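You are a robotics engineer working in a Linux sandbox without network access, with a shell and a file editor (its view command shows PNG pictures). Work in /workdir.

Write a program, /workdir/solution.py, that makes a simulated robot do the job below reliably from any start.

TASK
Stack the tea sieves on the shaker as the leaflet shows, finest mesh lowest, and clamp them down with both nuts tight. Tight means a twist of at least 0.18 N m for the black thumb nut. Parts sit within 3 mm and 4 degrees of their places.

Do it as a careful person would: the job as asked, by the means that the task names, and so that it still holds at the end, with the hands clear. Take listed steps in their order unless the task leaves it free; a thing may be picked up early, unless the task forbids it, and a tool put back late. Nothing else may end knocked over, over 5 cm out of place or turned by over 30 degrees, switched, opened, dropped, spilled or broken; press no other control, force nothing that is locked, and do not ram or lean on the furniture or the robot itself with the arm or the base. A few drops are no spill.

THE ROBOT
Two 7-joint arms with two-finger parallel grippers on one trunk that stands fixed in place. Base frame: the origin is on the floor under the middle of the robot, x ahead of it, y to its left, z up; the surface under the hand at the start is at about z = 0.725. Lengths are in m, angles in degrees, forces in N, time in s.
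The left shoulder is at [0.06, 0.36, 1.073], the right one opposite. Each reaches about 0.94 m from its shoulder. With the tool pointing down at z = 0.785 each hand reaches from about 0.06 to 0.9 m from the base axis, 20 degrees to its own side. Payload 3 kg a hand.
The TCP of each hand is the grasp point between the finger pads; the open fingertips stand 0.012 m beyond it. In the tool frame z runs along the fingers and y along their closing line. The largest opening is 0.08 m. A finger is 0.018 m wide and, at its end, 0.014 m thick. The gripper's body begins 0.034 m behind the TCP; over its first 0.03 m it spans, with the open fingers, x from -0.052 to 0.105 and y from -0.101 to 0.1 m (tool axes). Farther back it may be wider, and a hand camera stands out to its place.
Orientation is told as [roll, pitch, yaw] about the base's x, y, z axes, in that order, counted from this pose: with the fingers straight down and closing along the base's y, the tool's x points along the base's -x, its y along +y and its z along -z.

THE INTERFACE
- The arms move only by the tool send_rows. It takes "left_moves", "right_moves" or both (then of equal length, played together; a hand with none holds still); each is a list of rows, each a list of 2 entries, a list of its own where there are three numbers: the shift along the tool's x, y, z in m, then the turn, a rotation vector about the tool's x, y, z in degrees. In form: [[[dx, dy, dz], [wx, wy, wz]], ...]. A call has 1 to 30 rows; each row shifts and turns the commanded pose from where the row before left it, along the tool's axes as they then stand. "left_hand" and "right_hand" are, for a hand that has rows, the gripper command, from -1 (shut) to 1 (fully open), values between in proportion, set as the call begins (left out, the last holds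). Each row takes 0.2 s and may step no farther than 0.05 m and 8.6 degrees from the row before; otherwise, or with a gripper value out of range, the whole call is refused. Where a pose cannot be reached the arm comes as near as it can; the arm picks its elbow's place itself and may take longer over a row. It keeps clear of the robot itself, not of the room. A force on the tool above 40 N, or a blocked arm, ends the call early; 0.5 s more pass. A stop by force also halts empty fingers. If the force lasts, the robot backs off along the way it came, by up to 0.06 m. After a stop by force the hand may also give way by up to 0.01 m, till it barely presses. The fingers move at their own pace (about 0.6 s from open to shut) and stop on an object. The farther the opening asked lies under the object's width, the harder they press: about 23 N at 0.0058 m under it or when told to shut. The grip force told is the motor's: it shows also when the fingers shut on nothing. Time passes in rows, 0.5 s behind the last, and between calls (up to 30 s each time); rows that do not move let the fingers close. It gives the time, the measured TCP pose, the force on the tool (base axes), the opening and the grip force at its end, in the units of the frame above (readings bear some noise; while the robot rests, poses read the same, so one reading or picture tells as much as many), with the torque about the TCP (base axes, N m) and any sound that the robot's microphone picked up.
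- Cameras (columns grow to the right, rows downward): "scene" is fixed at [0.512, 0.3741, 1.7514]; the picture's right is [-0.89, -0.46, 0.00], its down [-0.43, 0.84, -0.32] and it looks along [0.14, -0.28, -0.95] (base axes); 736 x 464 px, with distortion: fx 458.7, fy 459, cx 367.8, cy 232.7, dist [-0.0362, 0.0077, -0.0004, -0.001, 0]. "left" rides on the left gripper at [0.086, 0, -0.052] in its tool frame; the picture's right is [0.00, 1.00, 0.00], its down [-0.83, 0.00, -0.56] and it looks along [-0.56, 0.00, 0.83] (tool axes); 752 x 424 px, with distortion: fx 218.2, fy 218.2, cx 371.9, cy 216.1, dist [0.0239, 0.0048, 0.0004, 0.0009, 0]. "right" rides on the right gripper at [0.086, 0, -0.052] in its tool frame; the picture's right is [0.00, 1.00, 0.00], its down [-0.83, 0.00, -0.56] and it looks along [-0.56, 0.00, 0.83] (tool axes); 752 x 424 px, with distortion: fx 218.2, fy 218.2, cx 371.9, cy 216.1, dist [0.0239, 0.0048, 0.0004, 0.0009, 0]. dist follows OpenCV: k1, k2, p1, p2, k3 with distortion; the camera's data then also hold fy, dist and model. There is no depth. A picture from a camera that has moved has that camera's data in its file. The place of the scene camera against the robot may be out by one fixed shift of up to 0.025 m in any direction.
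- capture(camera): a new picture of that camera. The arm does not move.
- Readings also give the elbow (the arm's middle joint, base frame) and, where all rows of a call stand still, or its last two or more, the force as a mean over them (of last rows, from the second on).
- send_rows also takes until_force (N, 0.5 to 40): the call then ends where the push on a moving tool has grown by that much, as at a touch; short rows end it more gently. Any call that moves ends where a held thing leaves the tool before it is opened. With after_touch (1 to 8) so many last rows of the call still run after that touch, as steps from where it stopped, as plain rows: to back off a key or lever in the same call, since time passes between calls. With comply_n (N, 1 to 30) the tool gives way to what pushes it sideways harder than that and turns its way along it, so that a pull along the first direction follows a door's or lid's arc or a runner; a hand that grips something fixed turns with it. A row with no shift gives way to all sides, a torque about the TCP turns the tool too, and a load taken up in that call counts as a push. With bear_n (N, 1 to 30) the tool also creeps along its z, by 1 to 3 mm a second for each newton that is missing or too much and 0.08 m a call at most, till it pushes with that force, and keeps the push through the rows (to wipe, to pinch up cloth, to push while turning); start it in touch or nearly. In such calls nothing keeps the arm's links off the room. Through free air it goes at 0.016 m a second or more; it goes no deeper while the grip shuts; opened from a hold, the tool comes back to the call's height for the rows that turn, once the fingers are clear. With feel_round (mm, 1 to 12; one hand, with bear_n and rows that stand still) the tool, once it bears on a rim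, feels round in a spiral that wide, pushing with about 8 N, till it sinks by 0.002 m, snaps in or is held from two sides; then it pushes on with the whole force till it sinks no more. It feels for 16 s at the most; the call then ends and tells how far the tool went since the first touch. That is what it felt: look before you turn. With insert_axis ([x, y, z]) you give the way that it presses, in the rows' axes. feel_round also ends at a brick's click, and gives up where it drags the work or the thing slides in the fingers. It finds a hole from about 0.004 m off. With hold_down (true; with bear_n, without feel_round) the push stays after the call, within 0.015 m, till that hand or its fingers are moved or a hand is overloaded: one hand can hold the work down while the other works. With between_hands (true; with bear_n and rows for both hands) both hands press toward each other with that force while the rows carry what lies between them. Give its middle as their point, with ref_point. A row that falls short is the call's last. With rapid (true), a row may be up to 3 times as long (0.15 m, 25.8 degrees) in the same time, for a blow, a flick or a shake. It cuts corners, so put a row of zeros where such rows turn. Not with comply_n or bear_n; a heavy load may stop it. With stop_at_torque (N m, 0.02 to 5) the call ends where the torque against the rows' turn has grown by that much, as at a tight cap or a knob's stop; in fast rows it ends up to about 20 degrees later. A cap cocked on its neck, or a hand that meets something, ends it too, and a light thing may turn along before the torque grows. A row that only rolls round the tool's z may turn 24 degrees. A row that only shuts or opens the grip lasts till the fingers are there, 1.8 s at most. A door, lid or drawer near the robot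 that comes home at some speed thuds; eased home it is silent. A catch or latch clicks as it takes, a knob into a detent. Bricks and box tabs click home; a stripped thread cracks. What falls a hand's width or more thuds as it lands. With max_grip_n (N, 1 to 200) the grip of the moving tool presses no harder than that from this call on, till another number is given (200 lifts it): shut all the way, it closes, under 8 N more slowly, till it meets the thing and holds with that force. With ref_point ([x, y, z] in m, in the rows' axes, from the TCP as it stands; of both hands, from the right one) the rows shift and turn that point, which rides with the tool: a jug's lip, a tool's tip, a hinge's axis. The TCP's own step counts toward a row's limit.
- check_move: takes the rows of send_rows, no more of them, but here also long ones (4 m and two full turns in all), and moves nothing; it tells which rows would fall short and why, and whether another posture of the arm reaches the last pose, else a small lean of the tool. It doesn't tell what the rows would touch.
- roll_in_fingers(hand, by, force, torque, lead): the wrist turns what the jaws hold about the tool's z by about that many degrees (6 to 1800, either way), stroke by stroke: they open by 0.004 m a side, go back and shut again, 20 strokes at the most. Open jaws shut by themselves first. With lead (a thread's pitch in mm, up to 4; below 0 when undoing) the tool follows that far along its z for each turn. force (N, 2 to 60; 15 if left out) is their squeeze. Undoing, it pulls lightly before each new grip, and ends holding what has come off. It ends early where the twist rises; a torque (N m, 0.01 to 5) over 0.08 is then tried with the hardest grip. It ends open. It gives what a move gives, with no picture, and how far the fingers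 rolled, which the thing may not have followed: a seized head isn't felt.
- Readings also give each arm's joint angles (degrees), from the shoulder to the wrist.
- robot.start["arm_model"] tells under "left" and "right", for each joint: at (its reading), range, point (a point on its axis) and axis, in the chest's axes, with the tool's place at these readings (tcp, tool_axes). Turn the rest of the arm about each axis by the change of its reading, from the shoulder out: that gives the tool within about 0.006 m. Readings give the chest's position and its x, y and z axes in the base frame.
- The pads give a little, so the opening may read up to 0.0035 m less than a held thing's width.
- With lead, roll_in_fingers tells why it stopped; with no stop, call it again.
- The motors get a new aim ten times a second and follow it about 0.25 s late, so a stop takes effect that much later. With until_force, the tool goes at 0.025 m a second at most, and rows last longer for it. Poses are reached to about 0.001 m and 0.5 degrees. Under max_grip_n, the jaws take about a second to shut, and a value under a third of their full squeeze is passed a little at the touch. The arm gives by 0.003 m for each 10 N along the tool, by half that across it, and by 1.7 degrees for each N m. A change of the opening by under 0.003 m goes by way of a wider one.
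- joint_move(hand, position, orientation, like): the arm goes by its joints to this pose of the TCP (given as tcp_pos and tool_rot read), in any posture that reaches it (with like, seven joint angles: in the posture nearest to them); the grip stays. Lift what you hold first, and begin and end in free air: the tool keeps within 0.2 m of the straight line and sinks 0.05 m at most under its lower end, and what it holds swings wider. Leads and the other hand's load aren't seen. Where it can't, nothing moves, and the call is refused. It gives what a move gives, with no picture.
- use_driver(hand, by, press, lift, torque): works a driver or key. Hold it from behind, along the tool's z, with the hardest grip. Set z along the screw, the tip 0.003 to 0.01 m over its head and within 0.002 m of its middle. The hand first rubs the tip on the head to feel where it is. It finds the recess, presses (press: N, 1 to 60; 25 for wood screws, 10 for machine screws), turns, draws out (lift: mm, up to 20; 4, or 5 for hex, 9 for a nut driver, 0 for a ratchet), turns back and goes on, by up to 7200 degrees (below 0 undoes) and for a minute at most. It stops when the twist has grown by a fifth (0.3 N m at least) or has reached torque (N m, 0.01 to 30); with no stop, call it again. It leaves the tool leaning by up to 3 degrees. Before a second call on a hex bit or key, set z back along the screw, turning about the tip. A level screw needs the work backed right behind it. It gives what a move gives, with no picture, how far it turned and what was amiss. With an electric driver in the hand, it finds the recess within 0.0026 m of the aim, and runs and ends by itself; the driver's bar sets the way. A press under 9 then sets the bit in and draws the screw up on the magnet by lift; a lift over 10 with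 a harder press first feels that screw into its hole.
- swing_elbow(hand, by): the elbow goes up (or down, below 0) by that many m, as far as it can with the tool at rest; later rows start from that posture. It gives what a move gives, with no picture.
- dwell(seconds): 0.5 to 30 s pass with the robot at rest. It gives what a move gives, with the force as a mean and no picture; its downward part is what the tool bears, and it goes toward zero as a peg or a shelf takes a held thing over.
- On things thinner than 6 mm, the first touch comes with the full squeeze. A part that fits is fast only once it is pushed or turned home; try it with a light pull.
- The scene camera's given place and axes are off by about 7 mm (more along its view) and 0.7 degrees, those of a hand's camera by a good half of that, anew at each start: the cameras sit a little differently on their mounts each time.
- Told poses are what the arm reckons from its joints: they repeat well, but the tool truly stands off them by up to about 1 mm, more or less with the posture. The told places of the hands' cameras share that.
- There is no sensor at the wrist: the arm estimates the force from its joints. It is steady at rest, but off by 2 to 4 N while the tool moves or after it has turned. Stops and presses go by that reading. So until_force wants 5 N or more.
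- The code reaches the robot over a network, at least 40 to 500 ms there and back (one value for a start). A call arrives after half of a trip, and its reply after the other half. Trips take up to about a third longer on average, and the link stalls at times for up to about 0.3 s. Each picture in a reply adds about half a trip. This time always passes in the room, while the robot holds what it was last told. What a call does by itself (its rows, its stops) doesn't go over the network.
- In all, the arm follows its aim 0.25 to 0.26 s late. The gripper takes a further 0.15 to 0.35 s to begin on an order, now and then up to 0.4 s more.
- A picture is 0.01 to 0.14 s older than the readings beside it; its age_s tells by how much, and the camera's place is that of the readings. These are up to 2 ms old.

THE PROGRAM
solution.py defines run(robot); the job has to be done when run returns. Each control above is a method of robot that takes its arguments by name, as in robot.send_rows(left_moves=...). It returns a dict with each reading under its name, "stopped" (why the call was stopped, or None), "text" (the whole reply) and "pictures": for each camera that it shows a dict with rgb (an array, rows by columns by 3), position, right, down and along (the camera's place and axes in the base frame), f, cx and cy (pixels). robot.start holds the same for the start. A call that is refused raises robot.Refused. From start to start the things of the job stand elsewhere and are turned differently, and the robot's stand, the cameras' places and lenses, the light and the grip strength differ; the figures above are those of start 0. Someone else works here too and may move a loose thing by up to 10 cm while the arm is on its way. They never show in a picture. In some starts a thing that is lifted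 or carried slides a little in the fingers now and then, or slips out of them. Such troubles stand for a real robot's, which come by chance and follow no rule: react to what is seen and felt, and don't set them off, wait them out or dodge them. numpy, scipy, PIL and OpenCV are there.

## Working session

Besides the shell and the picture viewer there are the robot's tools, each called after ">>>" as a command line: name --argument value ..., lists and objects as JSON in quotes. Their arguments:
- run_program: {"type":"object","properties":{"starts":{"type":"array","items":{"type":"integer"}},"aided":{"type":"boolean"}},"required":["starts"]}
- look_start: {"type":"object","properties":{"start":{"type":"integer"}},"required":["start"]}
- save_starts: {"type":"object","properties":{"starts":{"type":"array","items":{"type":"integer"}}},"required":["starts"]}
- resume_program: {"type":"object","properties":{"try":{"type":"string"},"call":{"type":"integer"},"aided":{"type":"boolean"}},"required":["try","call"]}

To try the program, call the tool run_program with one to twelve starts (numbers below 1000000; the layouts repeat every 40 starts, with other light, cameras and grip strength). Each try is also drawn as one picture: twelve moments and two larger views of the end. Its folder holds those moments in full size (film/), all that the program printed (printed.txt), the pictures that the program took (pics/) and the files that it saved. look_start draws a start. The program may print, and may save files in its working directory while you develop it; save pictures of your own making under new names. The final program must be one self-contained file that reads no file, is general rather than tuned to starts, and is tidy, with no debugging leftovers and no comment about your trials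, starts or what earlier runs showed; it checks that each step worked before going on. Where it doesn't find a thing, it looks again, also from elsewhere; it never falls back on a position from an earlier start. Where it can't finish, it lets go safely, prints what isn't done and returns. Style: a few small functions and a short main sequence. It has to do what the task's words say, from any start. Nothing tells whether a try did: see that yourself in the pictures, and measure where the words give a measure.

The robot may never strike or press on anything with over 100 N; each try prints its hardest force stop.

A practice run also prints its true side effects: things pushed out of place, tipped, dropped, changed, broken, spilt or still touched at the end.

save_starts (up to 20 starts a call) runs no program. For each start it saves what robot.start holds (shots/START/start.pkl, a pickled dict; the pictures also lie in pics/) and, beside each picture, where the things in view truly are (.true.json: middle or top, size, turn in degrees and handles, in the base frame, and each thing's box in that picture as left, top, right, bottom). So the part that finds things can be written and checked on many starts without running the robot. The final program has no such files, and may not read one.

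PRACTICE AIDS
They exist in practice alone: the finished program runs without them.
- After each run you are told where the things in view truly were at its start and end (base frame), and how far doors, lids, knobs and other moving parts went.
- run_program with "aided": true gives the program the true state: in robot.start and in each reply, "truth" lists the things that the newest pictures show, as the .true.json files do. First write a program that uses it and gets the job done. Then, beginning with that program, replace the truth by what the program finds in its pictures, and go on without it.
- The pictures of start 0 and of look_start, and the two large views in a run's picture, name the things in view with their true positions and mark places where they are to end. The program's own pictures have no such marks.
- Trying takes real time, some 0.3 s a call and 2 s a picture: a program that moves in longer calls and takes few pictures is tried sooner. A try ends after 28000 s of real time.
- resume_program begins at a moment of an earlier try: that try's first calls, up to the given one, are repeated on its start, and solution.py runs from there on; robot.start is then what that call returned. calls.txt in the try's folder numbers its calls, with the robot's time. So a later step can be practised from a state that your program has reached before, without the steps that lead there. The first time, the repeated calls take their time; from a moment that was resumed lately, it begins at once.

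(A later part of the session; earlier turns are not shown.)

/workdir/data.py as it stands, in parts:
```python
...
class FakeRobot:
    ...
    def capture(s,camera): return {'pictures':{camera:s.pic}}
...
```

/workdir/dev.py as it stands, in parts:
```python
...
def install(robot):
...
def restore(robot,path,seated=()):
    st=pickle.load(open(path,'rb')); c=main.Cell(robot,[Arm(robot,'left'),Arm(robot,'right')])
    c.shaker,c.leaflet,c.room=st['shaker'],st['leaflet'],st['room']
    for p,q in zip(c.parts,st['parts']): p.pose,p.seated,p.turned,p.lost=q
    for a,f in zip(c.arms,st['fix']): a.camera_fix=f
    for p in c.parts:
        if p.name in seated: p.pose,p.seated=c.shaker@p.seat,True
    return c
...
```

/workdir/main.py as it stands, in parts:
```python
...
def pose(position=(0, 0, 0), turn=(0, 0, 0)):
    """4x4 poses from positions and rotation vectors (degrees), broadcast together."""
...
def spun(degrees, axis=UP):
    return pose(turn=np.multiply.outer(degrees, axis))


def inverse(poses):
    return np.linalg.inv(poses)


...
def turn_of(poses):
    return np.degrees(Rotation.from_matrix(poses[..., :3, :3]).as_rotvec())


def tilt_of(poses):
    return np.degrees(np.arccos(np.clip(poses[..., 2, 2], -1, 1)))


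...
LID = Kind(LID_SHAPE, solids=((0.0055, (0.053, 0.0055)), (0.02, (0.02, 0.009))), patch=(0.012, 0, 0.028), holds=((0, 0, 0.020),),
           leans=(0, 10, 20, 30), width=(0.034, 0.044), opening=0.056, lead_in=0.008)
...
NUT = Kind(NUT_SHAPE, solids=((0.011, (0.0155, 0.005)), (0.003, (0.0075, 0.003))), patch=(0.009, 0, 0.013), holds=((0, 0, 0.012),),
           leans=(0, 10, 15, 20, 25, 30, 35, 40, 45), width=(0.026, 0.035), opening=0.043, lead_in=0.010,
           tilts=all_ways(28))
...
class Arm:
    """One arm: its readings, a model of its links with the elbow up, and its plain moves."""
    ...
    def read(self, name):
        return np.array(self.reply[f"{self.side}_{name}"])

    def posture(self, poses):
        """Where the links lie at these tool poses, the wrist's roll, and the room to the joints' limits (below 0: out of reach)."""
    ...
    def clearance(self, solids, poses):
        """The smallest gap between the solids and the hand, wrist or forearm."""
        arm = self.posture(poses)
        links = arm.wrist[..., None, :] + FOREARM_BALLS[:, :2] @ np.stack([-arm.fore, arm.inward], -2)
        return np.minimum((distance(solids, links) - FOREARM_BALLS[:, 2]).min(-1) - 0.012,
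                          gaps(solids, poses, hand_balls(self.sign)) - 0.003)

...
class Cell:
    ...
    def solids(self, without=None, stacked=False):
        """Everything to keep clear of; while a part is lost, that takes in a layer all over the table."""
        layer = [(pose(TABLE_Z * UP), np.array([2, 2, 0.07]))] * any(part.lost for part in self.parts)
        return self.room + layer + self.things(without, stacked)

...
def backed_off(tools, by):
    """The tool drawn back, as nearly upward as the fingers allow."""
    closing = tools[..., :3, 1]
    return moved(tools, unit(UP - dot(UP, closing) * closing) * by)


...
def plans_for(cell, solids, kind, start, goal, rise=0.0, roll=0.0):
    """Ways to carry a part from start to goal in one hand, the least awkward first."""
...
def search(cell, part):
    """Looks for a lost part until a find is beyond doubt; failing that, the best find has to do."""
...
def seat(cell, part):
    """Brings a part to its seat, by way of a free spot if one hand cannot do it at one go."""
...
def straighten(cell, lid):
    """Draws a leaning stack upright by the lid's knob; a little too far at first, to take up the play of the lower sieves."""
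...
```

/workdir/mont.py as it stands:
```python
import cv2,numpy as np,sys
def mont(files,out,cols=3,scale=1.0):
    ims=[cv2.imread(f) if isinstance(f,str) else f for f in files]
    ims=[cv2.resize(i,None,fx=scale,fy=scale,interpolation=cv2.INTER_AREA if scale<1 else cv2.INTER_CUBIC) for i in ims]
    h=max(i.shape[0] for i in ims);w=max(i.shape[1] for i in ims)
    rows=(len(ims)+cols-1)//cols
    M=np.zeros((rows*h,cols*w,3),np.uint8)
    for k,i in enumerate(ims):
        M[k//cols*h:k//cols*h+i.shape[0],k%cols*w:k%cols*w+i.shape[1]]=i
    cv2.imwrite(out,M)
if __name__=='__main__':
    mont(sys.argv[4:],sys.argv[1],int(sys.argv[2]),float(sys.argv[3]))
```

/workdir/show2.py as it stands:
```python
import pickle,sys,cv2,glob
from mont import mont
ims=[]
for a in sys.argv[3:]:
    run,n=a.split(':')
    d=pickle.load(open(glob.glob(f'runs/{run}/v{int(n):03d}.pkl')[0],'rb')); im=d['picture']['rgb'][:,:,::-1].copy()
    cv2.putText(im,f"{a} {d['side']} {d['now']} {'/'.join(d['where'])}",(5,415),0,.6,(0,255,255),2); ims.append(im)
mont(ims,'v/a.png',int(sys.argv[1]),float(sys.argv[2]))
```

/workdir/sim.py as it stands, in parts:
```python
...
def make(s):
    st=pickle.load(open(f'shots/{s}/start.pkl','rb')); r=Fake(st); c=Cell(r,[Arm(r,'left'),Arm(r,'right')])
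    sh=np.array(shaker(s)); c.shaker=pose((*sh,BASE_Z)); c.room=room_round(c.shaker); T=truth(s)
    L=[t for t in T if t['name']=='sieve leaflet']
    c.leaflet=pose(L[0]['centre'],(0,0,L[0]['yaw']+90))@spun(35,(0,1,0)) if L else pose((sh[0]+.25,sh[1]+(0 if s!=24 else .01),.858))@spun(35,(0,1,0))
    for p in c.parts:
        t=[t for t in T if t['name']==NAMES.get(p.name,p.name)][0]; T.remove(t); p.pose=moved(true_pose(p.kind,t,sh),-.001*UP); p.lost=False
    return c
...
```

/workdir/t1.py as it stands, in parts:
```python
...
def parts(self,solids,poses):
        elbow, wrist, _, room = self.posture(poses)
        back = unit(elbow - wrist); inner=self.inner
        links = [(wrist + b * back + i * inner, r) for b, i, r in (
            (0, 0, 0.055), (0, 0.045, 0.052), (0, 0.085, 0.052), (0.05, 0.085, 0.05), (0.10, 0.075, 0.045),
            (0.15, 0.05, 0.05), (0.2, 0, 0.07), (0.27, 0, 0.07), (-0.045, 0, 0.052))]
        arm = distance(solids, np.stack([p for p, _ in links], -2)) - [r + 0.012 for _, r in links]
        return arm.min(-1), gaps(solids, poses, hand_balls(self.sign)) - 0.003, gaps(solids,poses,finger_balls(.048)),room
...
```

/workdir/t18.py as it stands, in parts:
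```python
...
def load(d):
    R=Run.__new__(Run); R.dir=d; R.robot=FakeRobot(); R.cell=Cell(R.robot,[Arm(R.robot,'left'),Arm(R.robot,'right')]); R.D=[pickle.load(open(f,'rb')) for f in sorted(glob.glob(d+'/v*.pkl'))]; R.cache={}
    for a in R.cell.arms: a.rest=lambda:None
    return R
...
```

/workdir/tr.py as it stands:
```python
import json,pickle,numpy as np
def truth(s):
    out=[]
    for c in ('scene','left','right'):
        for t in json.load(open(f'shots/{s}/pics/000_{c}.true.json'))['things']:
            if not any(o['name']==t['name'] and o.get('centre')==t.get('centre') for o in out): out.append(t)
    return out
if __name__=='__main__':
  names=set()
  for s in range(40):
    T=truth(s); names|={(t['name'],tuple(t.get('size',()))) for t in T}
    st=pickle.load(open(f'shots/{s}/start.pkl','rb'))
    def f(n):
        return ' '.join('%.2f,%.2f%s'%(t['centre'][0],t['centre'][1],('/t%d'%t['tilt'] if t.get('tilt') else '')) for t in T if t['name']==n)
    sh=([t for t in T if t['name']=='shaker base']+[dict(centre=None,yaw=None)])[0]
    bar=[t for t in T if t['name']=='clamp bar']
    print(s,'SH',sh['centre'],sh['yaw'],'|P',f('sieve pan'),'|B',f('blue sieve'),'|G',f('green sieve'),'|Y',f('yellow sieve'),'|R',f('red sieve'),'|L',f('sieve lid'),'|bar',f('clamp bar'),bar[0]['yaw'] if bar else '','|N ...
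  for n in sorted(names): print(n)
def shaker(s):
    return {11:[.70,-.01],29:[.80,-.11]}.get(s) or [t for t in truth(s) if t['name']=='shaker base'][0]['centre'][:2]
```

```bash
cd /workdir; grep -v "elbow\|TXT\|felt\|slips" runs/048_start320/log.txt | sed 's/ cpu.*//' | grep "==\|!!\|STOP\|track_sh\|lean_of\|axis_of\|\] pick\|shove\|relay\|calib\|stroke_plan\|UNW\|WOUND\|lower" | cut -c1-200 | head -110
```

```text
[23 t36 r56] calibrate 0.77 n5 [0.8002 0.0394] [0.0046 0.     0.0033] [-0.0893  0.1592 -0.3462]
[41 t70 r108] calibrate 0.79 n5 [0.7999 0.0402] [0.0006 0.     0.0093] [ 0.1471 -0.5     0.3886]
[41 t70 r142] == lay_ready right nut
[47 t98 r180] relay_plan right nut l c1.0 t1/10 goal [0.646 0.16  0.732]
[47 t98 r181] shove_plan right nut None
[57 t117 r206] pick right nut l c1.0 t1/10 goal [0.646 0.16  0.732] opening 0.0316 rise 0.0065 depth 0.0045
[62 t127 r224] track_shaker 0.00 [0.7999 0.0402] -0.03
[64 t131 r231] lower True off [-0.0456  0.1478 -0.0402] F [2.6 0.8 0.6]
[68 t135 r240] track_shaker 0.00 [0.7999 0.0402] -0.03
[68 t135 r240] == lay_ready left nut
[72 t142 r249] == lay_ready clamp bar
[75 t147 r256] == seat pan
[85 t166 r284] pick pan r c1.9 t10/10 goal [0.8   0.04  0.768] opening 0.0051 rise 0.0000 depth 0.0192
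[91 t175 r302] track_shaker 0.70 [0.8003 0.0404] 0.07
[93 t178 r308] lower True off [ 0.474  -0.0467  0.2594] F [-1.1 -0.3  4. ]
[97 t183 r318] track_shaker 0.66 [0.8002 0.0403] 0.05
[97 t183 r318] == seat blue sieve
[108 t200 r345] pick blue sieve r c1.8 t10/10 goal [0.8   0.04  0.798] opening 0.0031 rise 0.0000 depth 0.0178
[115 t211 r371] track_shaker 0.69 [0.8003 0.0405] 0.01
[118 t217 r382] lower True off [0.8965 0.7487 0.3638] F [ 0.4 -0.7  2. ]
[122 t221 r390] track_shaker 0.72 [0.8003 0.0405] -0.06
[122 t221 r390] == seat green sieve
[134 t244 r421] pick green sieve l c0.1 t1/0 goal [0.8   0.041 0.828] opening 0.0031 rise 0.0000 depth 0.0161
[140 t253 r437] track_shaker 0.72 [0.8008 0.0392] 0.11
[142 t257 r445] lower True off [ 0.091  -0.2399  0.538 ] F [ 0.   0.  -0.2]
[146 t261 r452] track_shaker 0.72 [0.8008 0.0392] 0.15
[146 t261 r452] == seat yellow sieve
[158 t278 r475] pick yellow sieve l c0.1 t0/0 goal [0.801 0.039 0.858] opening 0.0047 rise 0.0000 depth 0.0164
[162 t284 r485] track_shaker 0.70 [0.801  0.0394] 0.19
[164 t288 r494] lower True off [0.1702 0.1775 0.2496] F [ 0.3 -0.2 -1.1]
[168 t292 r503] track_shaker 0.70 [0.8008 0.0395] 0.19
[168 t292 r503] == seat red sieve
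[180 t314 r530] pick red sieve r c1.0 t10/10 goal [0.801 0.04  0.888] opening 0.0047 rise 0.0000 depth 0.0179
[185 t322 r546] track_shaker 0.69 [0.8009 0.0406] 0.02
[187 t326 r554] lower True off [0.7135 0.3848 0.5682] F [-1.  -0.6  4.8]
[191 t330 r566] track_shaker 0.70 [0.8009 0.0406] -0.09
[191 t330 r566] == seat lid
[203 t355 r604] pick lid l c1.1 t10/10 goal [0.801 0.041 0.918] opening 0.0398 rise 0.0000 depth 0.0138
[207 t362 r616] track_shaker 0.64 [0.8014 0.0393] 0.06
[210 t367 r626] lower True off [ 0.7834 -0.0452  0.3642] F [ 2.  -2.4  1.5]
[214 t371 r636] track_shaker 0.62 [0.8016 0.0394] 0.13
[214 t371 r636] == seat clamp bar
[225 t386 r661] pick clamp bar l c4.7 t21/20 goal [0.802 0.039 0.947] opening 0.0277 rise 0.0000 depth 0.0045
[229 t393 r673] track_shaker 0.63 [0.8    0.0386] 0.19
[232 t399 r686] lower True off [-0.1272 -0.4728  0.1708] F [-2.2 -1.1  1.7]
[236 t403 r695] track_shaker 0.61 [0.8    0.0388] 0.15
[236 t403 r695] == run_down left nut
[247 t420 r718] pick left nut l c0.4 t9/10 goal [0.8   0.115 0.964] opening 0.0312 rise 0.0000 depth 0.0061
[250 t426 r729] track_shaker 0.70 [0.8004 0.039 ] 0.11
[252 t430 r736] lower True off [-0.1241 -0.0807  0.9707] F [-1.6  0.  -1.9]
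[256 t434 r745] track_shaker 0.70 [0.8003 0.0389] 0.11
[256 t434 r745] stroke_plan left nut left lean 10 sweep 180
[262 t445 r757] spot left nut v50 ['turn_nut', 'axis_of'] 0.73 [0.7998 0.1149 0.9647] tilt 1.8 moved [-0.4 -0.   0.7]
[262 t445 r757] axis_of off [-0.0912  0.101 ] z 0.9647 turned 0
[328 t630 r1161] == run_down right nut
[339 t653 r1192] pick right nut r c1.3 t15/15 goal [ 0.8   -0.037  0.964] opening 0.0308 rise 0.0000 depth 0.0059
[343 t660 r1204] track_shaker 0.71 [0.7999 0.0406] 0.04
[348 t670 r1235]   STOP send_rows stopped in row 3 (right hand): it sank and bears again, or is held from two sides; the commanded pose is now t
[348 t670 r1235] lower True off [-0.2282 -0.3029  0.6931] F [0.1 0.3 0.2]
[352 t675 r1243] track_shaker 0.76 [0.7999 0.0406] 0.02
[352 t675 r1243] stroke_plan right nut right lean 20 sweep 130
[358 t684 r1256] spot right nut v56 ['turn_nut', 'axis_of'] 0.66 [ 0.7994 -0.036   0.9652] tilt 1.2 moved [-0.5 -0.6  1.2]
[358 t684 r1256] axis_of off [-0.139  -0.2482] z 0.9652 turned 0
[448 t904 r1774] == straighten lid
[454 t918 r1787] track_shaker 0.75 [0.7997 0.039 ] 0.14
[454 t918 r1787] lean_of left [ 1.5053 -0.4911 -0.    ] 0.55 
[463 t932 r1837] track_shaker 0.74 [0.8043 0.0577] 2.98
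[463 t932 r1837] lean_of left [ 2.4318  5.3449 -0.    ] 0.54 
[464 t936 r1844] !! the fingers met something beside it | left off [ 0.7  0.6 27.6] rot [ 0.1 -0.4  0.1] F [ 0.7 -0.4  2. ] op 0.0558 room 0.019 stopped in row 8 (left hand): the force on the tool cha
[468 t941 r1854] track_shaker 0.63 [0.8041 0.0579] 2.95
[468 t941 r1854] lean_of left [ 2.0714  5.5578 -0.    ] 0.63 
[469 t945 r1862] !! the fingers met something beside it | left off [-0.6 -3.  24.5] rot [0.1 0.3 0.1] F [-2.   1.7  2.1] op 0.0558 room 0.018 stopped in row 9 (left hand): the force on the tool change
[473 t953 r1874] track_shaker 0.75 [0.8045 0.0577] 2.93
[473 t953 r1874] lean_of left [0.9939 3.8922 0.    ] 0.56 
[474 t956 r1880] !! the fingers met something beside it | left off [-0.6 -1.9 24.7] rot [ 0.2  0.3 -0.1] F [-1.6  0.4  1.4] op 0.0558 room 0.018 stopped in row 9 (left hand): the force on the tool cha
[478 t962 r1889] track_shaker 0.00 [0.8045 0.0577] 2.93
[478 t962 r1889] lean_of left [0. 0. 0.] 0.54 
[478 t962 r1889] == tighten right nut
[478 t962 r1889] stroke_plan right nut right lean 25 sweep 120
[486 t981 r1909] spot right nut v63 ['turn_nut', 'axis_of'] 0.61 [ 0.8079 -0.0174  0.9585] tilt 1.2 moved [-0.5  0.7  1.1]
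[486 t981 r1909] axis_of off [-0.1244  0.3922] z 0.9585 turned 1900
[528 t1065 r2098] == tighten left nut
[528 t1065 r2098] stroke_plan left nut left lean 0 sweep 270
[535 t1081 r2115] spot left nut v65 ['turn_nut', 'axis_of'] 0.59 [0.8    0.1333 0.9581] tilt 2.5 moved [-0.7 -0.3  0.7]
[535 t1081 r2115] axis_of off [-0.1183 -0.0871] z 0.9581 turned 1900
[562 t1127 r2253] == tighten right nut
[562 t1127 r2253] stroke_plan right nut right lean 25 sweep 120
[571 t1147 r2274] spot right nut v67 ['turn_nut', 'axis_of'] 0.62 [ 0.8077 -0.0176  0.9569] tilt 1.0 moved [-0.8  0.6  0.7]
[571 t1147 r2274] axis_of off [-0.2926  0.3622] z 0.9569 turned 2500
[591 t1176 r2360] == tighten left nut
[591 t1176 r2360] stroke_plan left nut left lean 0 sweep 270
[600 t1196 r2381] spot left nut v69 ['turn_nut', 'axis_of'] 0.60 [0.8003 0.1334 0.9572] tilt 1.6 moved [-0.4 -0.3  1. ]
[600 t1196 r2381] axis_of off [-0.064  -0.0551] z 0.9572 turned 2440
```

```bash
cd /workdir; grep "^\[4\(4[89]\|5[0-9]\|6[0-9]\) " runs/048_start320/log.txt | sed 's/ cpu.*//' | cut -c1-260; sed -n 449,470p runs/048_start320/calls.txt | tr '\n' ';'; python3 show2.py 2 1 048_start320:57 048_start320:58 048_start320:59 048_start320:60
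```

```text
[448 t904 r1774] == straighten lid
[450 t910 r1780]   elbow left [-0.015  0.058 -0.003] -> [-0.014  0.059 -0.004] [0.34 0.45 1.22]
[454 t918 r1787] track_shaker 0.75 [0.7997 0.039 ] 0.14
[454 t918 r1787] lean_of left [ 1.5053 -0.4911 -0.    ] 0.55 
[456 t924 r1800] go_down short [-2.4 -0.9 -0.4] op 0.0417 F [-7.6  0.6  1.8] at [-0.0015 -0.0008  0.1754]
[463 t932 r1837] track_shaker 0.74 [0.8043 0.0577] 2.98
[463 t932 r1837] lean_of left [ 2.4318  5.3449 -0.    ] 0.54 
[464 t936 r1844] !! the fingers met something beside it | left off [ 0.7  0.6 27.6] rot [ 0.1 -0.4  0.1] F [ 0.7 -0.4  2. ] op 0.0558 room 0.019 stopped in row 8 (left hand): the force on the tool changed  [ 18.1  50.7   7.6  58.9  -1.7  61.4 -26.6]
[468 t941 r1854] track_shaker 0.63 [0.8041 0.0579] 2.95
[468 t941 r1854] lean_of left [ 2.0714  5.5578 -0.    ] 0.63 
[469 t945 r1862] !! the fingers met something beside it | left off [-0.6 -3.  24.5] rot [0.1 0.3 0.1] F [-2.   1.7  2.1] op 0.0558 room 0.018 stopped in row 9 (left hand): the force on the tool changed  [  20.7   52.3    9.3   56.5  -28.4   66.9 -100.9]
449 909.3 s send_rows;450 910.4 s swing_elbow;451 915.2 s send_rows;452 916.7 s send_rows;453 918.0 s dwell;454 918.4 s capture;455 921.5 s send_rows;456 923.7 s send_rows;457 924.7 s send_rows;458 925.7 s send_rows;459 927.5 s send_rows;460 928.8 s send_rows;461 930.8 s send_rows;462 932.1 s dwell;463 932.5 s capture;464 935.5 s send_rows;465 936.8 s send_rows;466 940.1 s send_rows;467 941.4 s dwell;468 941.7 s capture;469 944.6 s send_rows;470 945.9 s send_rows;
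```

View /workdir/v/a.png

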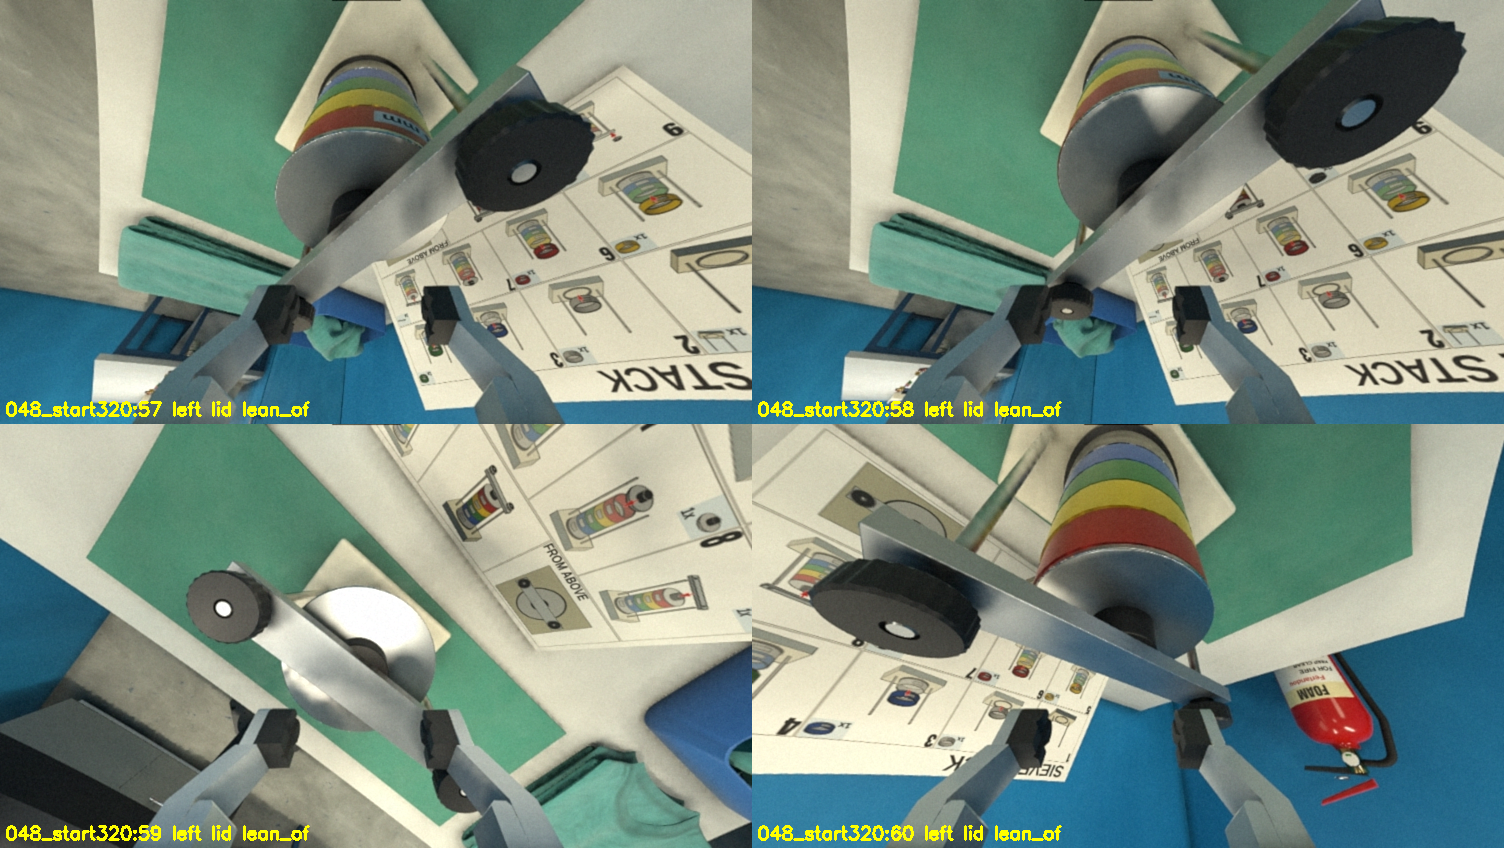

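```bash
cd /workdir; cat > t27.py <<'E'
from main import *
import pickle,glob,re
for run in sorted(glob.glob('runs/043_*')+glob.glob('runs/048_*')+glob.glob('runs/03[0-5]_*')):
    out=[]
    for f in sorted(glob.glob(run+'/v0[4-9]*.pkl')):
        d=pickle.load(open(f,'rb'))
        if 'lean_of' in d['where']:
            t=inverse(d['shaker'])@d['tool']; out.append('%s a%d l%d'%(d['side'][0],np.degrees(np.arcsin(abs(t[1,1]))).round(),(180-tilt_of(t)).round())); sh=d['shaker'][:2,3].round(2)
    if out:
        leans=[np.hypot(*map(float,re.search(r'\[\s*(\S+)\s+(\S+)\s+\S+\s*\]',l.split('lean_of')[1]).groups())) for l in open(run+'/log.txt') if 'lean_of' in l]
        print(run[5:],sh,out[0],len(out),np.round(leans,1))
E
python3 t27.py
```

```text
032_start103 [ 0.75 -0.11] r a30 l0 1 [1.]
032_start105 [ 0.55 -0.01] r a30 l0 1 [0.6]
032_start111 [ 0.75 -0.01] r a40 l10 1 [0.]
032_start112 [ 0.55 -0.01] r a30 l0 1 [1.]
032_start113 [ 0.75 -0.11] r a30 l0 1 [1.3]
032_start114 [0.75 0.04] l a30 l0 3 [1.6 1.4 0.3]
032_start115 [ 0.65 -0.06] r a30 l0 3 [1.9 3.2 0.6]
032_start118 [ 0.55 -0.01] r a30 l0 1 [0.9]
032_start119 [ 0.75 -0.01] r a40 l10 1 [1.1]
032_start131 [ 0.7  -0.01] r a30 l0 1 [0.5]
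032_start138 [0.7  0.04] l a30 l0 1 [0.9]
032_start92 [ 0.5  -0.06] r a30 l0 1 [0.5]
043_start201 [ 0.6  -0.06] r a30 l0 1 [1.]
043_start203 [0.65 0.09] l a30 l0 4 [2.2 2.1 2.9 0.7]
043_start206 [0.6  0.04] l a30 l0 2 [1.7 0.3]
043_start209 [0.75 0.09] l a30 l0 2 [1.4 0.1]
043_start211 [ 0.7  -0.01] r a30 l0 1 [0.7]
043_start212 [ 0.5  -0.06] r a30 l0 2 [1.5 1. ]
043_start215 [ 0.75 -0.11] r a30 l0 1 [0.8]
043_start218 [0.7  0.04] l a30 l0 1 [1.]
043_start221 [ 0.65 -0.01] r a30 l0 1 [1.]
043_start224 [0.75 0.04] l a30 l0 1 [0.6]
043_start226 [0.65 0.19] l a30 l0 1 [0.5]
043_start229 [ 0.8  -0.11] r a40 l10 1 [1.2]
048_start320 [0.8  0.06] l a40 l10 5 [1.6 5.9 5.9 4.  0. ]
048_start324 [ 0.75 -0.06] r a30 l0 1 [0.6]
048_start328 [ 0.75 -0.06] r a30 l0 1 [0.9]
048_start334 [ 0.8  -0.06] r a40 l10 1 [1.2]
048_start336 [0.7  0.04] l a30 l0 3 [1.9 1.5 0.5]
048_start337 [ 0.5  -0.06] r a30 l0 1 [1.2]
048_start342 [ 0.65 -0.01] r a30 l0 1 [0.4]
048_start345 [ 0.55 -0.01] r a30 l0 2 [3.4 0.5]
048_start348 [0.55 0.19] l a30 l0 1 [1.2]
048_start352 [ 0.55 -0.01] r a30 l0 4 [3.  3.  1.5 1.4]
048_start354 [0.75 0.04] l a30 l0 1 [1.1]
048_start356 [0.8  0.04] l a40 l10 1 [0.9]
```

```bash
cd /workdir; cat > t28.py <<'E'
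from sim import *
KNOB=replace(LID,is_round=False,opening=float(sys.argv[1]))
seen=set()
for s in range(40):
    c=make(s); key=tuple(c.shaker[:2,3].round(2))
    if key in seen: continue
    seen.add(key)
    for p in c.parts: p.seated=True; p.turned=1900*(p.kind is NUT)
    lid=c.parts[5]; o=[]
    for a in (0,10,-10,20,-20):
        at=c.shaker@lid.seat@spun(90+a)
        pl=plans_for(c,c.solids(lid),KNOB,at,at)
        o.append('%d:'%a+('%s c%.1f l%d g%.0f r%.0f'%(pl[0].arm.side[0],pl[0].cost,round(180-tilt_of(pl[0].pick)),1e3*pl[0].arm.clearance(c.solids(lid),pl[0].pick),1e3*pl[0].arm.posture(backed_off(pl[0].pick,.05)).room) if pl else '--'))
    print(s,np.array(key),' | '.join(o))
E
python3 t28.py 0.056
```

```text
0 [0.8  0.04] 0:-- | 10:l c9.0 l10 g-3 r-1 | -10:-- | 20:l c5.0 l10 g2 r5 | -20:--
1 [ 0.6  -0.06] 0:r c2.1 l0 g8 r163 | 10:r c2.0 l0 g8 r163 | -10:r c2.0 l0 g8 r163 | 20:r c1.6 l0 g12 r163 | -20:r c1.6 l0 g12 r163
2 [0.75 0.04] 0:l c2.5 l0 g8 r24 | 10:l c2.5 l0 g8 r24 | -10:l c2.5 l0 g8 r24 | 20:l c2.0 l0 g12 r24 | -20:l c2.1 l0 g12 r24
3 [0.65 0.09] 0:l c2.1 l0 g8 r133 | 10:l c2.0 l0 g8 r133 | -10:l c2.0 l0 g8 r133 | 20:l c1.6 l0 g12 r133 | -20:l c1.6 l0 g12 r133
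4 [ 0.75 -0.06] 0:r c2.1 l0 g8 r32 | 10:r c2.1 l0 g8 r32 | -10:r c2.1 l0 g8 r32 | 20:r c1.7 l0 g12 r32 | -20:r c1.6 l0 g12 r32
5 [0.6  0.24] 0:l c2.0 l0 g8 r199 | 10:l c2.0 l0 g8 r199 | -10:l c2.0 l0 g8 r199 | 20:l c1.5 l0 g12 r199 | -20:l c1.6 l0 g12 r183
6 [0.6  0.04] 0:l c2.1 l0 g8 r154 | 10:l c2.0 l0 g8 r154 | -10:l c2.0 l0 g8 r154 | 20:l c1.6 l0 g12 r154 | -20:l c1.6 l0 g12 r154
7 [ 0.7  -0.06] 0:r c2.1 l0 g8 r76 | 10:r c2.0 l0 g8 r76 | -10:r c2.0 l0 g8 r76 | 20:r c1.6 l0 g12 r76 | -20:r c1.6 l0 g12 r76
9 [0.75 0.09] 0:l c2.1 l0 g8 r43 | 10:l c2.0 l0 g8 r43 | -10:l c2.0 l0 g8 r43 | 20:l c1.6 l0 g12 r43 | -20:l c1.6 l0 g12 r43
11 [ 0.7  -0.01] 0:r c2.1 l0 g8 r54 | 10:l c2.0 l0 g8 r44 | -10:r c2.0 l0 g8 r54 | 20:l c1.6 l0 g12 r44 | -20:r c1.6 l0 g12 r54
12 [ 0.5  -0.06] 0:r c2.1 l0 g8 r196 | 10:r c2.0 l0 g8 r196 | -10:r c2.0 l0 g8 r196 | 20:r c1.6 l0 g12 r196 | -20:r c1.6 l0 g12 r196
14 [ 0.8  -0.06] 0:-- | 10:-- | -10:r c8.1 l10 g-3 r6 | 20:-- | -20:r c4.4 l10 g2 r12
15 [ 0.75 -0.11] 0:r c2.1 l0 g8 r50 | 10:r c2.0 l0 g8 r50 | -10:r c2.0 l0 g8 r50 | 20:r c1.6 l0 g12 r50 | -20:r c1.6 l0 g12 r50
16 [0.7  0.04] 0:l c2.1 l0 g8 r68 | 10:l c2.0 l0 g8 r68 | -10:l c2.1 l0 g8 r68 | 20:l c1.6 l0 g12 r68 | -20:l c1.6 l0 g12 r68
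19 [ 0.65 -0.01] 0:r c2.1 l0 g8 r97 | 10:l c2.0 l0 g8 r86 | -10:r c2.0 l0 g8 r97 | 20:l c1.6 l0 g12 r86 | -20:r c1.6 l0 g12 r97
25 [ 0.55 -0.01] 0:r c2.1 l0 g8 r178 | 10:l c2.0 l0 g8 r167 | -10:r c2.0 l0 g8 r178 | 20:l c1.6 l0 g12 r167 | -20:r c1.6 l0 g12 r178
26 [0.65 0.19] 0:l c2.0 l0 g8 r167 | 10:l c2.0 l0 g8 r167 | -10:l c2.0 l0 g8 r167 | 20:l c1.5 l0 g12 r167 | -20:l c1.6 l0 g12 r167
27 [ 0.7  -0.11] 0:r c2.1 l0 g8 r96 | 10:r c2.0 l0 g8 r96 | -10:r c2.0 l0 g8 r96 | 20:r c1.6 l0 g12 r96 | -20:r c1.6 l0 g12 r96
28 [0.55 0.19] 0:l c2.0 l0 g8 r194 | 10:l c2.0 l0 g8 r194 | -10:l c2.0 l0 g8 r194 | 20:l c1.5 l0 g12 r194 | -20:l c1.6 l0 g12 r194
29 [ 0.8  -0.11] 0:r c3.7 l0 g8 r3 | 10:r c3.7 l0 g8 r3 | -10:r c3.7 l0 g8 r3 | 20:r c3.3 l0 g12 r3 | -20:r c3.2 l0 g12 r3
31 [ 0.75 -0.01] 0:r c3.1 l0 g8 r11 | 10:r c3.1 l0 g8 r11 | -10:r c3.1 l0 g8 r11 | 20:r c2.7 l0 g12 r11 | -20:r c2.6 l0 g12 r11
35 [ 0.65 -0.06] 0:r c2.1 l0 g8 r120 | 10:r c2.0 l0 g8 r120 | -10:r c2.0 l0 g8 r120 | 20:r c1.6 l0 g12 r120 | -20:r c1.6 l0 g12 r120
37 [ 0.8  -0.01] 0:-- | 10:-- | -10:-- | 20:-- | -20:--
```

```bash
cd /workdir; ls runs/048_start320/state_*; cat > solution.py <<'E'
import sys; sys.path.insert(0,'/workdir')
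import main, dev
from main import *
def run(robot):
    tap=dev.install(robot); c=dev.restore(tap,'/workdir/runs/048_start320/state_448.pkl')
    play=Arm.play
    def pl(s,poses,*a,**k):
        r=play(s,poses,*a,**k); rep=tap.capture(camera='scene')
        T={t['name']:(np.round(t['centre'],4),t['yaw']) for t in rep['truth'] if t['name'] in('shaker base','sieve lid','clamp bar')}
        dev.log('PLAY',len(poses),a,'goal',poses[-1][:3,3],'at',s.pose[:3,3],'rot',turn_of(s.pose@inverse(poses[-1])).round(1),'F',s.read('ft_force'),'op',s.opening,s.read('joint angles'),T)
        return r
    Arm.play=pl
    try: main.straighten(c,c.parts[5])
    except Trouble as e: print(e)
E
```

```text
runs/048_start320/state_122.pkl
runs/048_start320/state_146.pkl
runs/048_start320/state_168.pkl
runs/048_start320/state_191.pkl
runs/048_start320/state_214.pkl
runs/048_start320/state_236.pkl
runs/048_start320/state_328.pkl
runs/048_start320/state_41.pkl
runs/048_start320/state_448.pkl
runs/048_start320/state_478.pkl
runs/048_start320/state_528.pkl
runs/048_start320/state_562.pkl
runs/048_start320/state_591.pkl
runs/048_start320/state_68.pkl
runs/048_start320/state_72.pkl
runs/048_start320/state_75.pkl
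runs/048_start320/state_97.pkl
```

>>> resume_program --try "048_start320" --call 448 --aided true

```text
start 320: the program ran to its end; ended at 920 s after 9 calls; force stops 0; side effects: none; picture: runs/049_start320/film.png
truly, at the start (base frame, m): sieve pan middle [0.687, -0.216, 0.752], turned 82.0 degrees; blue sieve middle [0.849, -0.267, 0.752], turned 4.0 degrees; green sieve middle [0.856, 0.322, 0.752], turned 149.0 degrees; yellow sieve middle [0.694, 0.242, 0.752], turned 78.0 degrees; red sieve middle [0.824, -0.129, 0.752], turned -177.0 degrees; sieve lid middle [0.61, -0.064, 0.747], turned 85.0 degrees; clamp bar middle [0.636, 0.088, 0.738], turned -46.0 degrees; black thumb nut middle [0.62, 0.461, 0.733], turned -18.0 degrees; black thumb nut middle [0.586, 0.288, 0.734], turned 27.0 degrees; sieve set board middle [0.75, 0.04, 0.729], turned -90.0 degrees; shaker base middle [0.8, 0.04, 0.854], turned -90.0 degrees
truly, at the end (base frame, m): sieve pan middle [0.8, 0.04, 0.788], turned 112.0 degrees; blue sieve middle [0.801, 0.04, 0.818], turned 34.0 degrees; green sieve middle [0.801, 0.04, 0.848], turned 156.0 degrees; yellow sieve middle [0.802, 0.04, 0.878], turned 58.0 degrees; red sieve middle [0.802, 0.04, 0.908], turned -167.0 degrees; sieve lid middle [0.801, 0.039, 0.933], turned 105.0 degrees; clamp bar middle [0.799, 0.04, 0.953], turned -90.0 degrees; black thumb nut middle [0.8, 0.116, 0.967], turned -115.0 degrees; black thumb nut middle [0.8, -0.036, 0.967], turned 152.0 degrees; shaker base middle [0.8, 0.04, 0.854], turned -90.0 degrees; sieve set board middle [0.75, 0.04, 0.729], turned -90.0 degrees; sieve leaflet middle [1.07, 0.031, 0.858], turned -95.0 degrees
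```

```bash
cd /workdir; python3 - <<'E'
s=open('solution.py').read()
s=s.replace("    try: main.straighten","""    lo=main.lean_of; first=[np.array([.0015053,-.0004911,0])]
    def l2(c,a):
        r=lo(c,a); return first.pop() if first else r
    main.lean_of=l2
    try: main.straighten""")
open('solution.py','w').write(s)
E
```

```text
(no output)
```

>>> resume_program --try "048_start320" --call 448 --aided true

```text
start 320: the program ran to its end; ended at 982 s after 63 calls; force stops 0; side effects: none; picture: runs/050_start320/film.png
truly, at the start (base frame, m): sieve pan middle [0.687, -0.216, 0.752], turned 82.0 degrees; blue sieve middle [0.849, -0.267, 0.752], turned 4.0 degrees; green sieve middle [0.856, 0.322, 0.752], turned 149.0 degrees; yellow sieve middle [0.694, 0.242, 0.752], turned 78.0 degrees; red sieve middle [0.824, -0.129, 0.752], turned -177.0 degrees; sieve lid middle [0.61, -0.064, 0.747], turned 85.0 degrees; clamp bar middle [0.636, 0.088, 0.738], turned -46.0 degrees; black thumb nut middle [0.62, 0.461, 0.733], turned -18.0 degrees; black thumb nut middle [0.586, 0.288, 0.734], turned 27.0 degrees; sieve set board middle [0.75, 0.04, 0.729], turned -90.0 degrees; shaker base middle [0.8, 0.04, 0.854], turned -90.0 degrees
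truly, at the end (base frame, m): sieve pan middle [0.794, 0.048, 0.788], turned 118.0 degrees; blue sieve middle [0.793, 0.048, 0.818], turned 39.0 degrees; green sieve middle [0.793, 0.048, 0.848], turned 162.0 degrees; yellow sieve middle [0.793, 0.048, 0.878], turned 63.0 degrees; red sieve middle [0.792, 0.049, 0.908], turned -162.0 degrees; sieve lid middle [0.79, 0.048, 0.933], turned 108.0 degrees; clamp bar middle [0.796, 0.049, 0.953], turned -82.0 degrees; black thumb nut middle [0.785, 0.124, 0.967], turned -107.0 degrees; black thumb nut middle [0.806, -0.027, 0.967], turned 161.0 degrees; shaker base middle [0.795, 0.049, 0.854], turned -82.0 degrees; sieve set board middle [0.75, 0.04, 0.729], turned -90.0 degrees; sieve leaflet middle [1.07, 0.031, 0.858], turned -95.0 degrees
```

```bash
cd /workdir; grep "PLAY\|lean_of\|!!" runs/050_start320/log.txt | sed 's/array//g; s/ cpu.*//' | cut -c1-400 | head -14
```

```text
[2 t909 r8] PLAY 19 (None,) goal [ 0.34 -0.45  1.22] at [ 0.3398 -0.4505  1.2186] rot [-0.1 -0.4  0.1] F [-1.  -0.8 -0.6] op 0.0433 [  6.2 -50.4 -15.1 138.1 -11.7  90.9 -48.9] {'sieve lid': (([0.801, 0.039, 0.933]), 105.0), 'clamp bar': (([0.799, 0.04 , 0.953]), -90.0)}
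[5 t915 r14] PLAY 19 (None,) goal [0.7993 0.0413 0.9938] at [0.7993 0.0414 0.994 ] rot [-0.  -0.1 -0.1] F [-1.8  0.7 -0.2] op 0.0433 [ 18.1  50.1   7.6  56.6  -1.4  64.6 -27.1] {'sieve lid': (([0.801, 0.039, 0.933]), 105.0), 'clamp bar': (([0.799, 0.04 , 0.953]), -90.0), 'shaker base': (([0.8  , 0.04 , 0.854]), -90.0)}
[7 t917 r17] PLAY 1 (0.056,) goal [0.7993 0.0414 0.994 ] at [0.7994 0.0415 0.9931] rot [-0.1  0.1 -0. ] F [-1.2  1.3 -0.3] op 0.0562 [ 18.1  49.8   7.6  57.1  -1.3  64.3 -27.1] {'sieve lid': (([0.801, 0.039, 0.933]), 105.0), 'clamp bar': (([0.799, 0.04 , 0.953]), -90.0), 'shaker base': (([0.8  , 0.04 , 0.854]), -90.0)}
[9 t919 r20] lean_of left [1.1639 0.2904 0.    ] 0.55 pan(0,0) blu(1,0) gre(1,0) sha(0,0) yel(2,0) red(2,0) lid(1,-1) cla(-1,0) bla(0,76,z0.967 y-115) bla(0,-76,z0.967 y152)
[11 t922 r24] PLAY 10 () goal [0.8007 0.0393 0.9438] at [0.8004 0.0398 0.9443] rot [-0.1 -0.1  0.3] F [ 0.5 -0.4  0.5] op 0.0562 [ 18.2  52.5   7.4  59.6  -1.5  59.1 -26.7] {'sieve lid': (([0.801, 0.039, 0.933]), 105.0), 'clamp bar': (([0.8  , 0.04 , 0.953]), -90.0), 'shaker base': (([0.8  , 0.04 , 0.854]), -90.0)}
[13 t925 r34] PLAY 1 (0,) goal [0.8004 0.0398 0.9443] at [0.7983 0.039  0.9435] rot [ 0.3  0.5 -1. ] F [-9.7  2.3  1.7] op 0.0417 [ 18.2  52.8   7.6  59.   -1.6  60.2 -27.6] {'sieve lid': (([0.8  , 0.039, 0.933]), 105.0), 'clamp bar': (([0.801, 0.04 , 0.954]), -90.0), 'shaker base': (([0.8  , 0.04 , 0.854]), -90.0)}
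[15 t927 r41] PLAY 1 () goal [0.7962 0.0397 0.9435] at [0.798  0.039  0.9434] rot [-0.  -0.1 -0.1] F [-0.6 -2.7  1.7] op 0.0417 [ 18.1  52.5   7.6  59.6  -1.6  59.7 -27.7] {'sieve lid': (([0.8  , 0.039, 0.933]), 105.0), 'clamp bar': (([0.801, 0.04 , 0.954]), -90.0), 'shaker base': (([0.8  , 0.04 , 0.854]), -90.0)}
[17 t928 r48] PLAY 1 () goal [0.7968 0.0395 0.9435] at [0.7976 0.0392 0.9435] rot [-0.2 -0.1 -0. ] F [ 1.5 -2.5  2.3] op 0.0413 [ 18.1  52.2   7.6  60.1  -1.5  59.5 -27.6] {'sieve lid': (([0.799, 0.039, 0.933]), 105.0), 'clamp bar': (([0.8  , 0.04 , 0.954]), -89.0), 'shaker base': (([0.8  , 0.04 , 0.854]), -90.0)}
[19 t930 r56] PLAY 1 () goal [0.7968 0.0395 0.9435] at [0.7972 0.0395 0.9435] rot [-0.2 -0.1 -0.2] F [ 6.1 -5.8  2.1] op 0.041 [ 18.   52.    7.7  60.4  -1.5  59.3 -27.8] {'sieve lid': (([0.798, 0.039, 0.933]), 105.0), 'clamp bar': (([0.8  , 0.04 , 0.954]), -89.0), 'shaker base': (([0.8  , 0.04 , 0.854]), -90.0)}
[21 t932 r67] PLAY 1 (0.056,) goal [0.7972 0.0395 0.9435] at [0.7975 0.0402 0.9439] rot [ 0.   0.  -0.1] F [ 1.4 -0.3  2.5] op 0.0566 [ 18.   52.2   7.7  60.2  -1.6  59.5 -28. ] {'sieve lid': (([0.8  , 0.039, 0.933]), 105.0), 'clamp bar': (([0.8  , 0.04 , 0.953]), -90.0), 'shaker base': (([0.8  , 0.04 , 0.854]), -90.0)}
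[23 t934 r75] PLAY 2 () goal [0.7976 0.0403 0.9789] at [0.7925 0.0402 0.9511] rot [-0.8  2.7  1.2] F [ -0.8  -1.3 -35.8] op 0.0562 [ 17.5  52.    8.3  58.8  -0.2  63.  -27.1] {'sieve lid': (([0.797, 0.06 , 0.933]), 108.0), 'clamp bar': (([0.799, 0.054, 0.953]), -86.0), 'shaker base': (([0.799, 0.054, 0.854]), -86.0)}
[25 t936 r79] PLAY 3 () goal [0.7992 0.0398 0.9938] at [0.8015 0.04   1.0216] rot [ 0.9 -2.7  0.3] F [2.  0.4 1.4] op 0.0562 [ 18.9  47.9   6.8  56.9  -2.8  64.5 -25.8] {'sieve lid': (([0.797, 0.06 , 0.933]), 108.0), 'clamp bar': (([0.799, 0.054, 0.953]), -86.0), 'shaker base': (([0.799, 0.054, 0.854]), -86.0)}
[27 t938 r82] lean_of left [-1.2674  5.7254 -0.    ] 0.64 pan(-2,5) blu(-2,6) gre(-2,7) sha(-1,4) yel(-2,7) red(-2,8) lid(-3,10) cla(-1,4) bla(-7,79,z0.967 y-111) bla(4,-72,z0.967 y157)
[29 t943 r92] PLAY 16 () goal [0.7992 0.0398 0.9438] at [0.7997 0.04   0.9481] rot [-0.  -0.3 -0.3] F [ 1.8 -2.1  0.9] op 0.0562 [ 17.9  51.9   7.8  60.1  -1.7  59.1 -27.2] {'sieve lid': (([0.796, 0.059, 0.933]), 108.0), 'clamp bar': (([0.798, 0.053, 0.953]), -86.0), 'shaker base': (([0.799, 0.054, 0.854]), -86.0)}
```

```bash
cd /workdir; sed -i 's/(0,10,-10,20,-20)/(0,20,-20,30,-30)/; s/if key in seen: continue/if key in seen or key[0]<.74: continue/' t28.py; python3 t28.py 0.066; python3 - <<'E'
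from tr import shaker
print([ (s,shaker(s)) for s in range(40) if shaker(s)[0]>.77])
E
for s in 356 337; do echo == $s; grep -v "elbow\|TXT\|felt\|slips" runs/048_start$s/log.txt | sed 's/ cpu.*//' | grep -B4 -A1 "!!\|40 N" | cut -c1-230 | head -32; done
```

```text
0 [0.8  0.04] 0:-- | 20:l c5.0 l10 g2 r5 | -20:-- | 30:l c3.9 l10 g7 r9 | -30:r c5.7 l20 g0 r6
2 [0.75 0.04] 0:l c2.5 l0 g8 r24 | 20:l c2.0 l0 g12 r24 | -20:l c2.1 l0 g12 r24 | 30:l c1.6 l0 g15 r24 | -30:l c1.7 l0 g15 r24
4 [ 0.75 -0.06] 0:r c2.1 l0 g8 r32 | 20:r c1.7 l0 g12 r32 | -20:r c1.6 l0 g12 r32 | 30:r c1.3 l0 g15 r32 | -30:r c1.2 l0 g15 r32
9 [0.75 0.09] 0:l c2.1 l0 g8 r43 | 20:l c1.6 l0 g12 r43 | -20:l c1.6 l0 g12 r43 | 30:l c1.2 l0 g15 r43 | -30:l c1.2 l0 g15 r43
14 [ 0.8  -0.06] 0:-- | 20:-- | -20:r c4.4 l10 g2 r12 | 30:l c7.5 l30 g-2 r23 | -30:r c3.5 l10 g7 r16
15 [ 0.75 -0.11] 0:r c2.1 l0 g8 r50 | 20:r c1.6 l0 g12 r50 | -20:r c1.6 l0 g12 r50 | 30:r c1.2 l0 g15 r50 | -30:r c1.2 l0 g15 r50
29 [ 0.8  -0.11] 0:r c3.7 l0 g8 r3 | 20:r c3.3 l0 g12 r3 | -20:r c3.2 l0 g12 r3 | 30:r c2.9 l0 g15 r3 | -30:r c2.8 l10 g7 r32
31 [ 0.75 -0.01] 0:r c3.1 l0 g8 r11 | 20:r c2.7 l0 g12 r11 | -20:r c2.6 l0 g12 r11 | 30:r c2.3 l0 g15 r11 | -30:r c2.2 l0 g15 r11
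37 [ 0.8  -0.01] 0:-- | 20:-- | -20:-- | 30:l c4.9 l20 g0 r18 | -30:r c4.5 l20 g0 r26
[(0, [0.8, 0.04]), (14, [0.8, -0.06]), (20, [0.8, -0.06]), (29, [0.8, -0.11]), (36, [0.8, 0.04]), (37, [0.8, -0.01])]
== 356
[267 t494 r793] spot left nut v50 ['turn_nut', 'axis_of'] 0.73 [0.8002 0.1156 0.9651] tilt 1.9 moved [-0.8  0.6  1.1]
[267 t494 r793] axis_of off [-0.2778  0.4099] z 0.9651 turned 0
[340 t701 r1219] == run_down right nut
[345 t715 r1234] spot right nut v51 ['turn_nut', 'pick'] 0.56 [0.6862 0.0621 0.7417] tilt 25.8 moved [-2.3 -1.   8.9]
[345 t715 r1234] !! it lies otherwise than was thought | right off [-0.2  0.4  0.1] rot [ 0.  -0.2  0.1] F [3.  0.3 1.1] op 0.0435 room 0.089 None [ 27.3  53.    7.5  87.  -31.9  24.1  48.5]
[351 t732 r1251] spot right nut v52 ['turn_nut', 'pick'] 0.51 [0.6905 0.0606 0.7447] tilt 31.5 moved [ 4.3 -1.4  3. ]
[354 t739 r1258] go_down short [0.5 0.7 0.3] op 0.0000 F [ 0.3 -0.1 -0.9] at [-0.103   0.0227 -0.0049]
[354 t739 r1258] !! the fingers did not close on it | left off [0.  0.2 0.1] rot [-0.  -0.1  0. ] F [ 0.3 -0.1 -0.9] op 0.0000 room 0.079 None [ 17.9  48.8   6.8  99.1 -13.3  17.8  25.9]
[362 t749 r1269] spot right nut v53 ['turn_nut', 'pick'] 0.47 [0.6892 0.0574 0.75  ] tilt 36.8 moved [-1.3 -3.2  5.2]
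[365 t755 r1274] go_down short [0.6 0.3 0.4] op 0.0000 F [-1.1 -0.2  2.1] at [-0.1026  0.0177 -0.0003]
[365 t755 r1274] !! the fingers did not close on it | left off [-0.1  0.2  0. ] rot [-0. -0.  0.] F [-1.1 -0.2  2.1] op 0.0000 room 0.090 None [ 28.8  50.9  -2.3  88.6 -13.7  38.3  45.5]
[373 t767 r1287] spot right nut v54 ['turn_nut', 'pick'] 0.42 [0.6922 0.0538 0.7558] tilt 46.0 moved [ 3.  -3.6  5.8]
[373 t767 r1287] !! it lies otherwise than was thought | left off [-0.2  0.1 -0.4] rot [-0.   0.  -0.4] F [-0.3  0.3  2.5] op 0.0430 room 0.103 None [  5.7  48.2  18.9  93.1   5.9  35.5 -10.8]
[374 t770 r1290] relay_plan right nut None
== 337
[74 t133 r252] spot clamp bar v16 ['lay_ready'] 0.64 [ 0.3652 -0.0592  0.7316] tilt 0.5 moved [0.8 0.3 0.4]
[74 t133 r254] relay_plan clamp bar l c1.4 t0/0 goal [0.386 0.101 0.732]
[74 t133 r255] shove_plan clamp bar l c4.3 t0/0 goal [ 0.365 -0.019  0.732]
[80 t148 r271] spot clamp bar v17 ['lay_ready', 'pick'] 0.84 [ 0.3644 -0.0597  0.731 ] tilt 0.4 moved [-0.8 -0.5 -0.6]
[83 t154 r281]   STOP send_rows stopped in row 1 (left hand): the force on the tool passed its limit at 40 N (the readings are from after the 
[83 t154 r281] !! the fingers met something beside it | left off [0.  0.1 0. ] rot [ 0.1  0.  -0. ] F [ 0.5 -0.4  1. ] op 0.0346 room 0.075 stopped in row 1 (left hand): the force on the tool passed i [ 37.2  33.7  13.4 129.9 -23.
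[89 t166 r297] spot clamp bar v18 ['lay_ready'] 0.65 [ 0.364  -0.0598  0.7314] tilt 0.4 moved [-0.4 -0.2  0.5]
```

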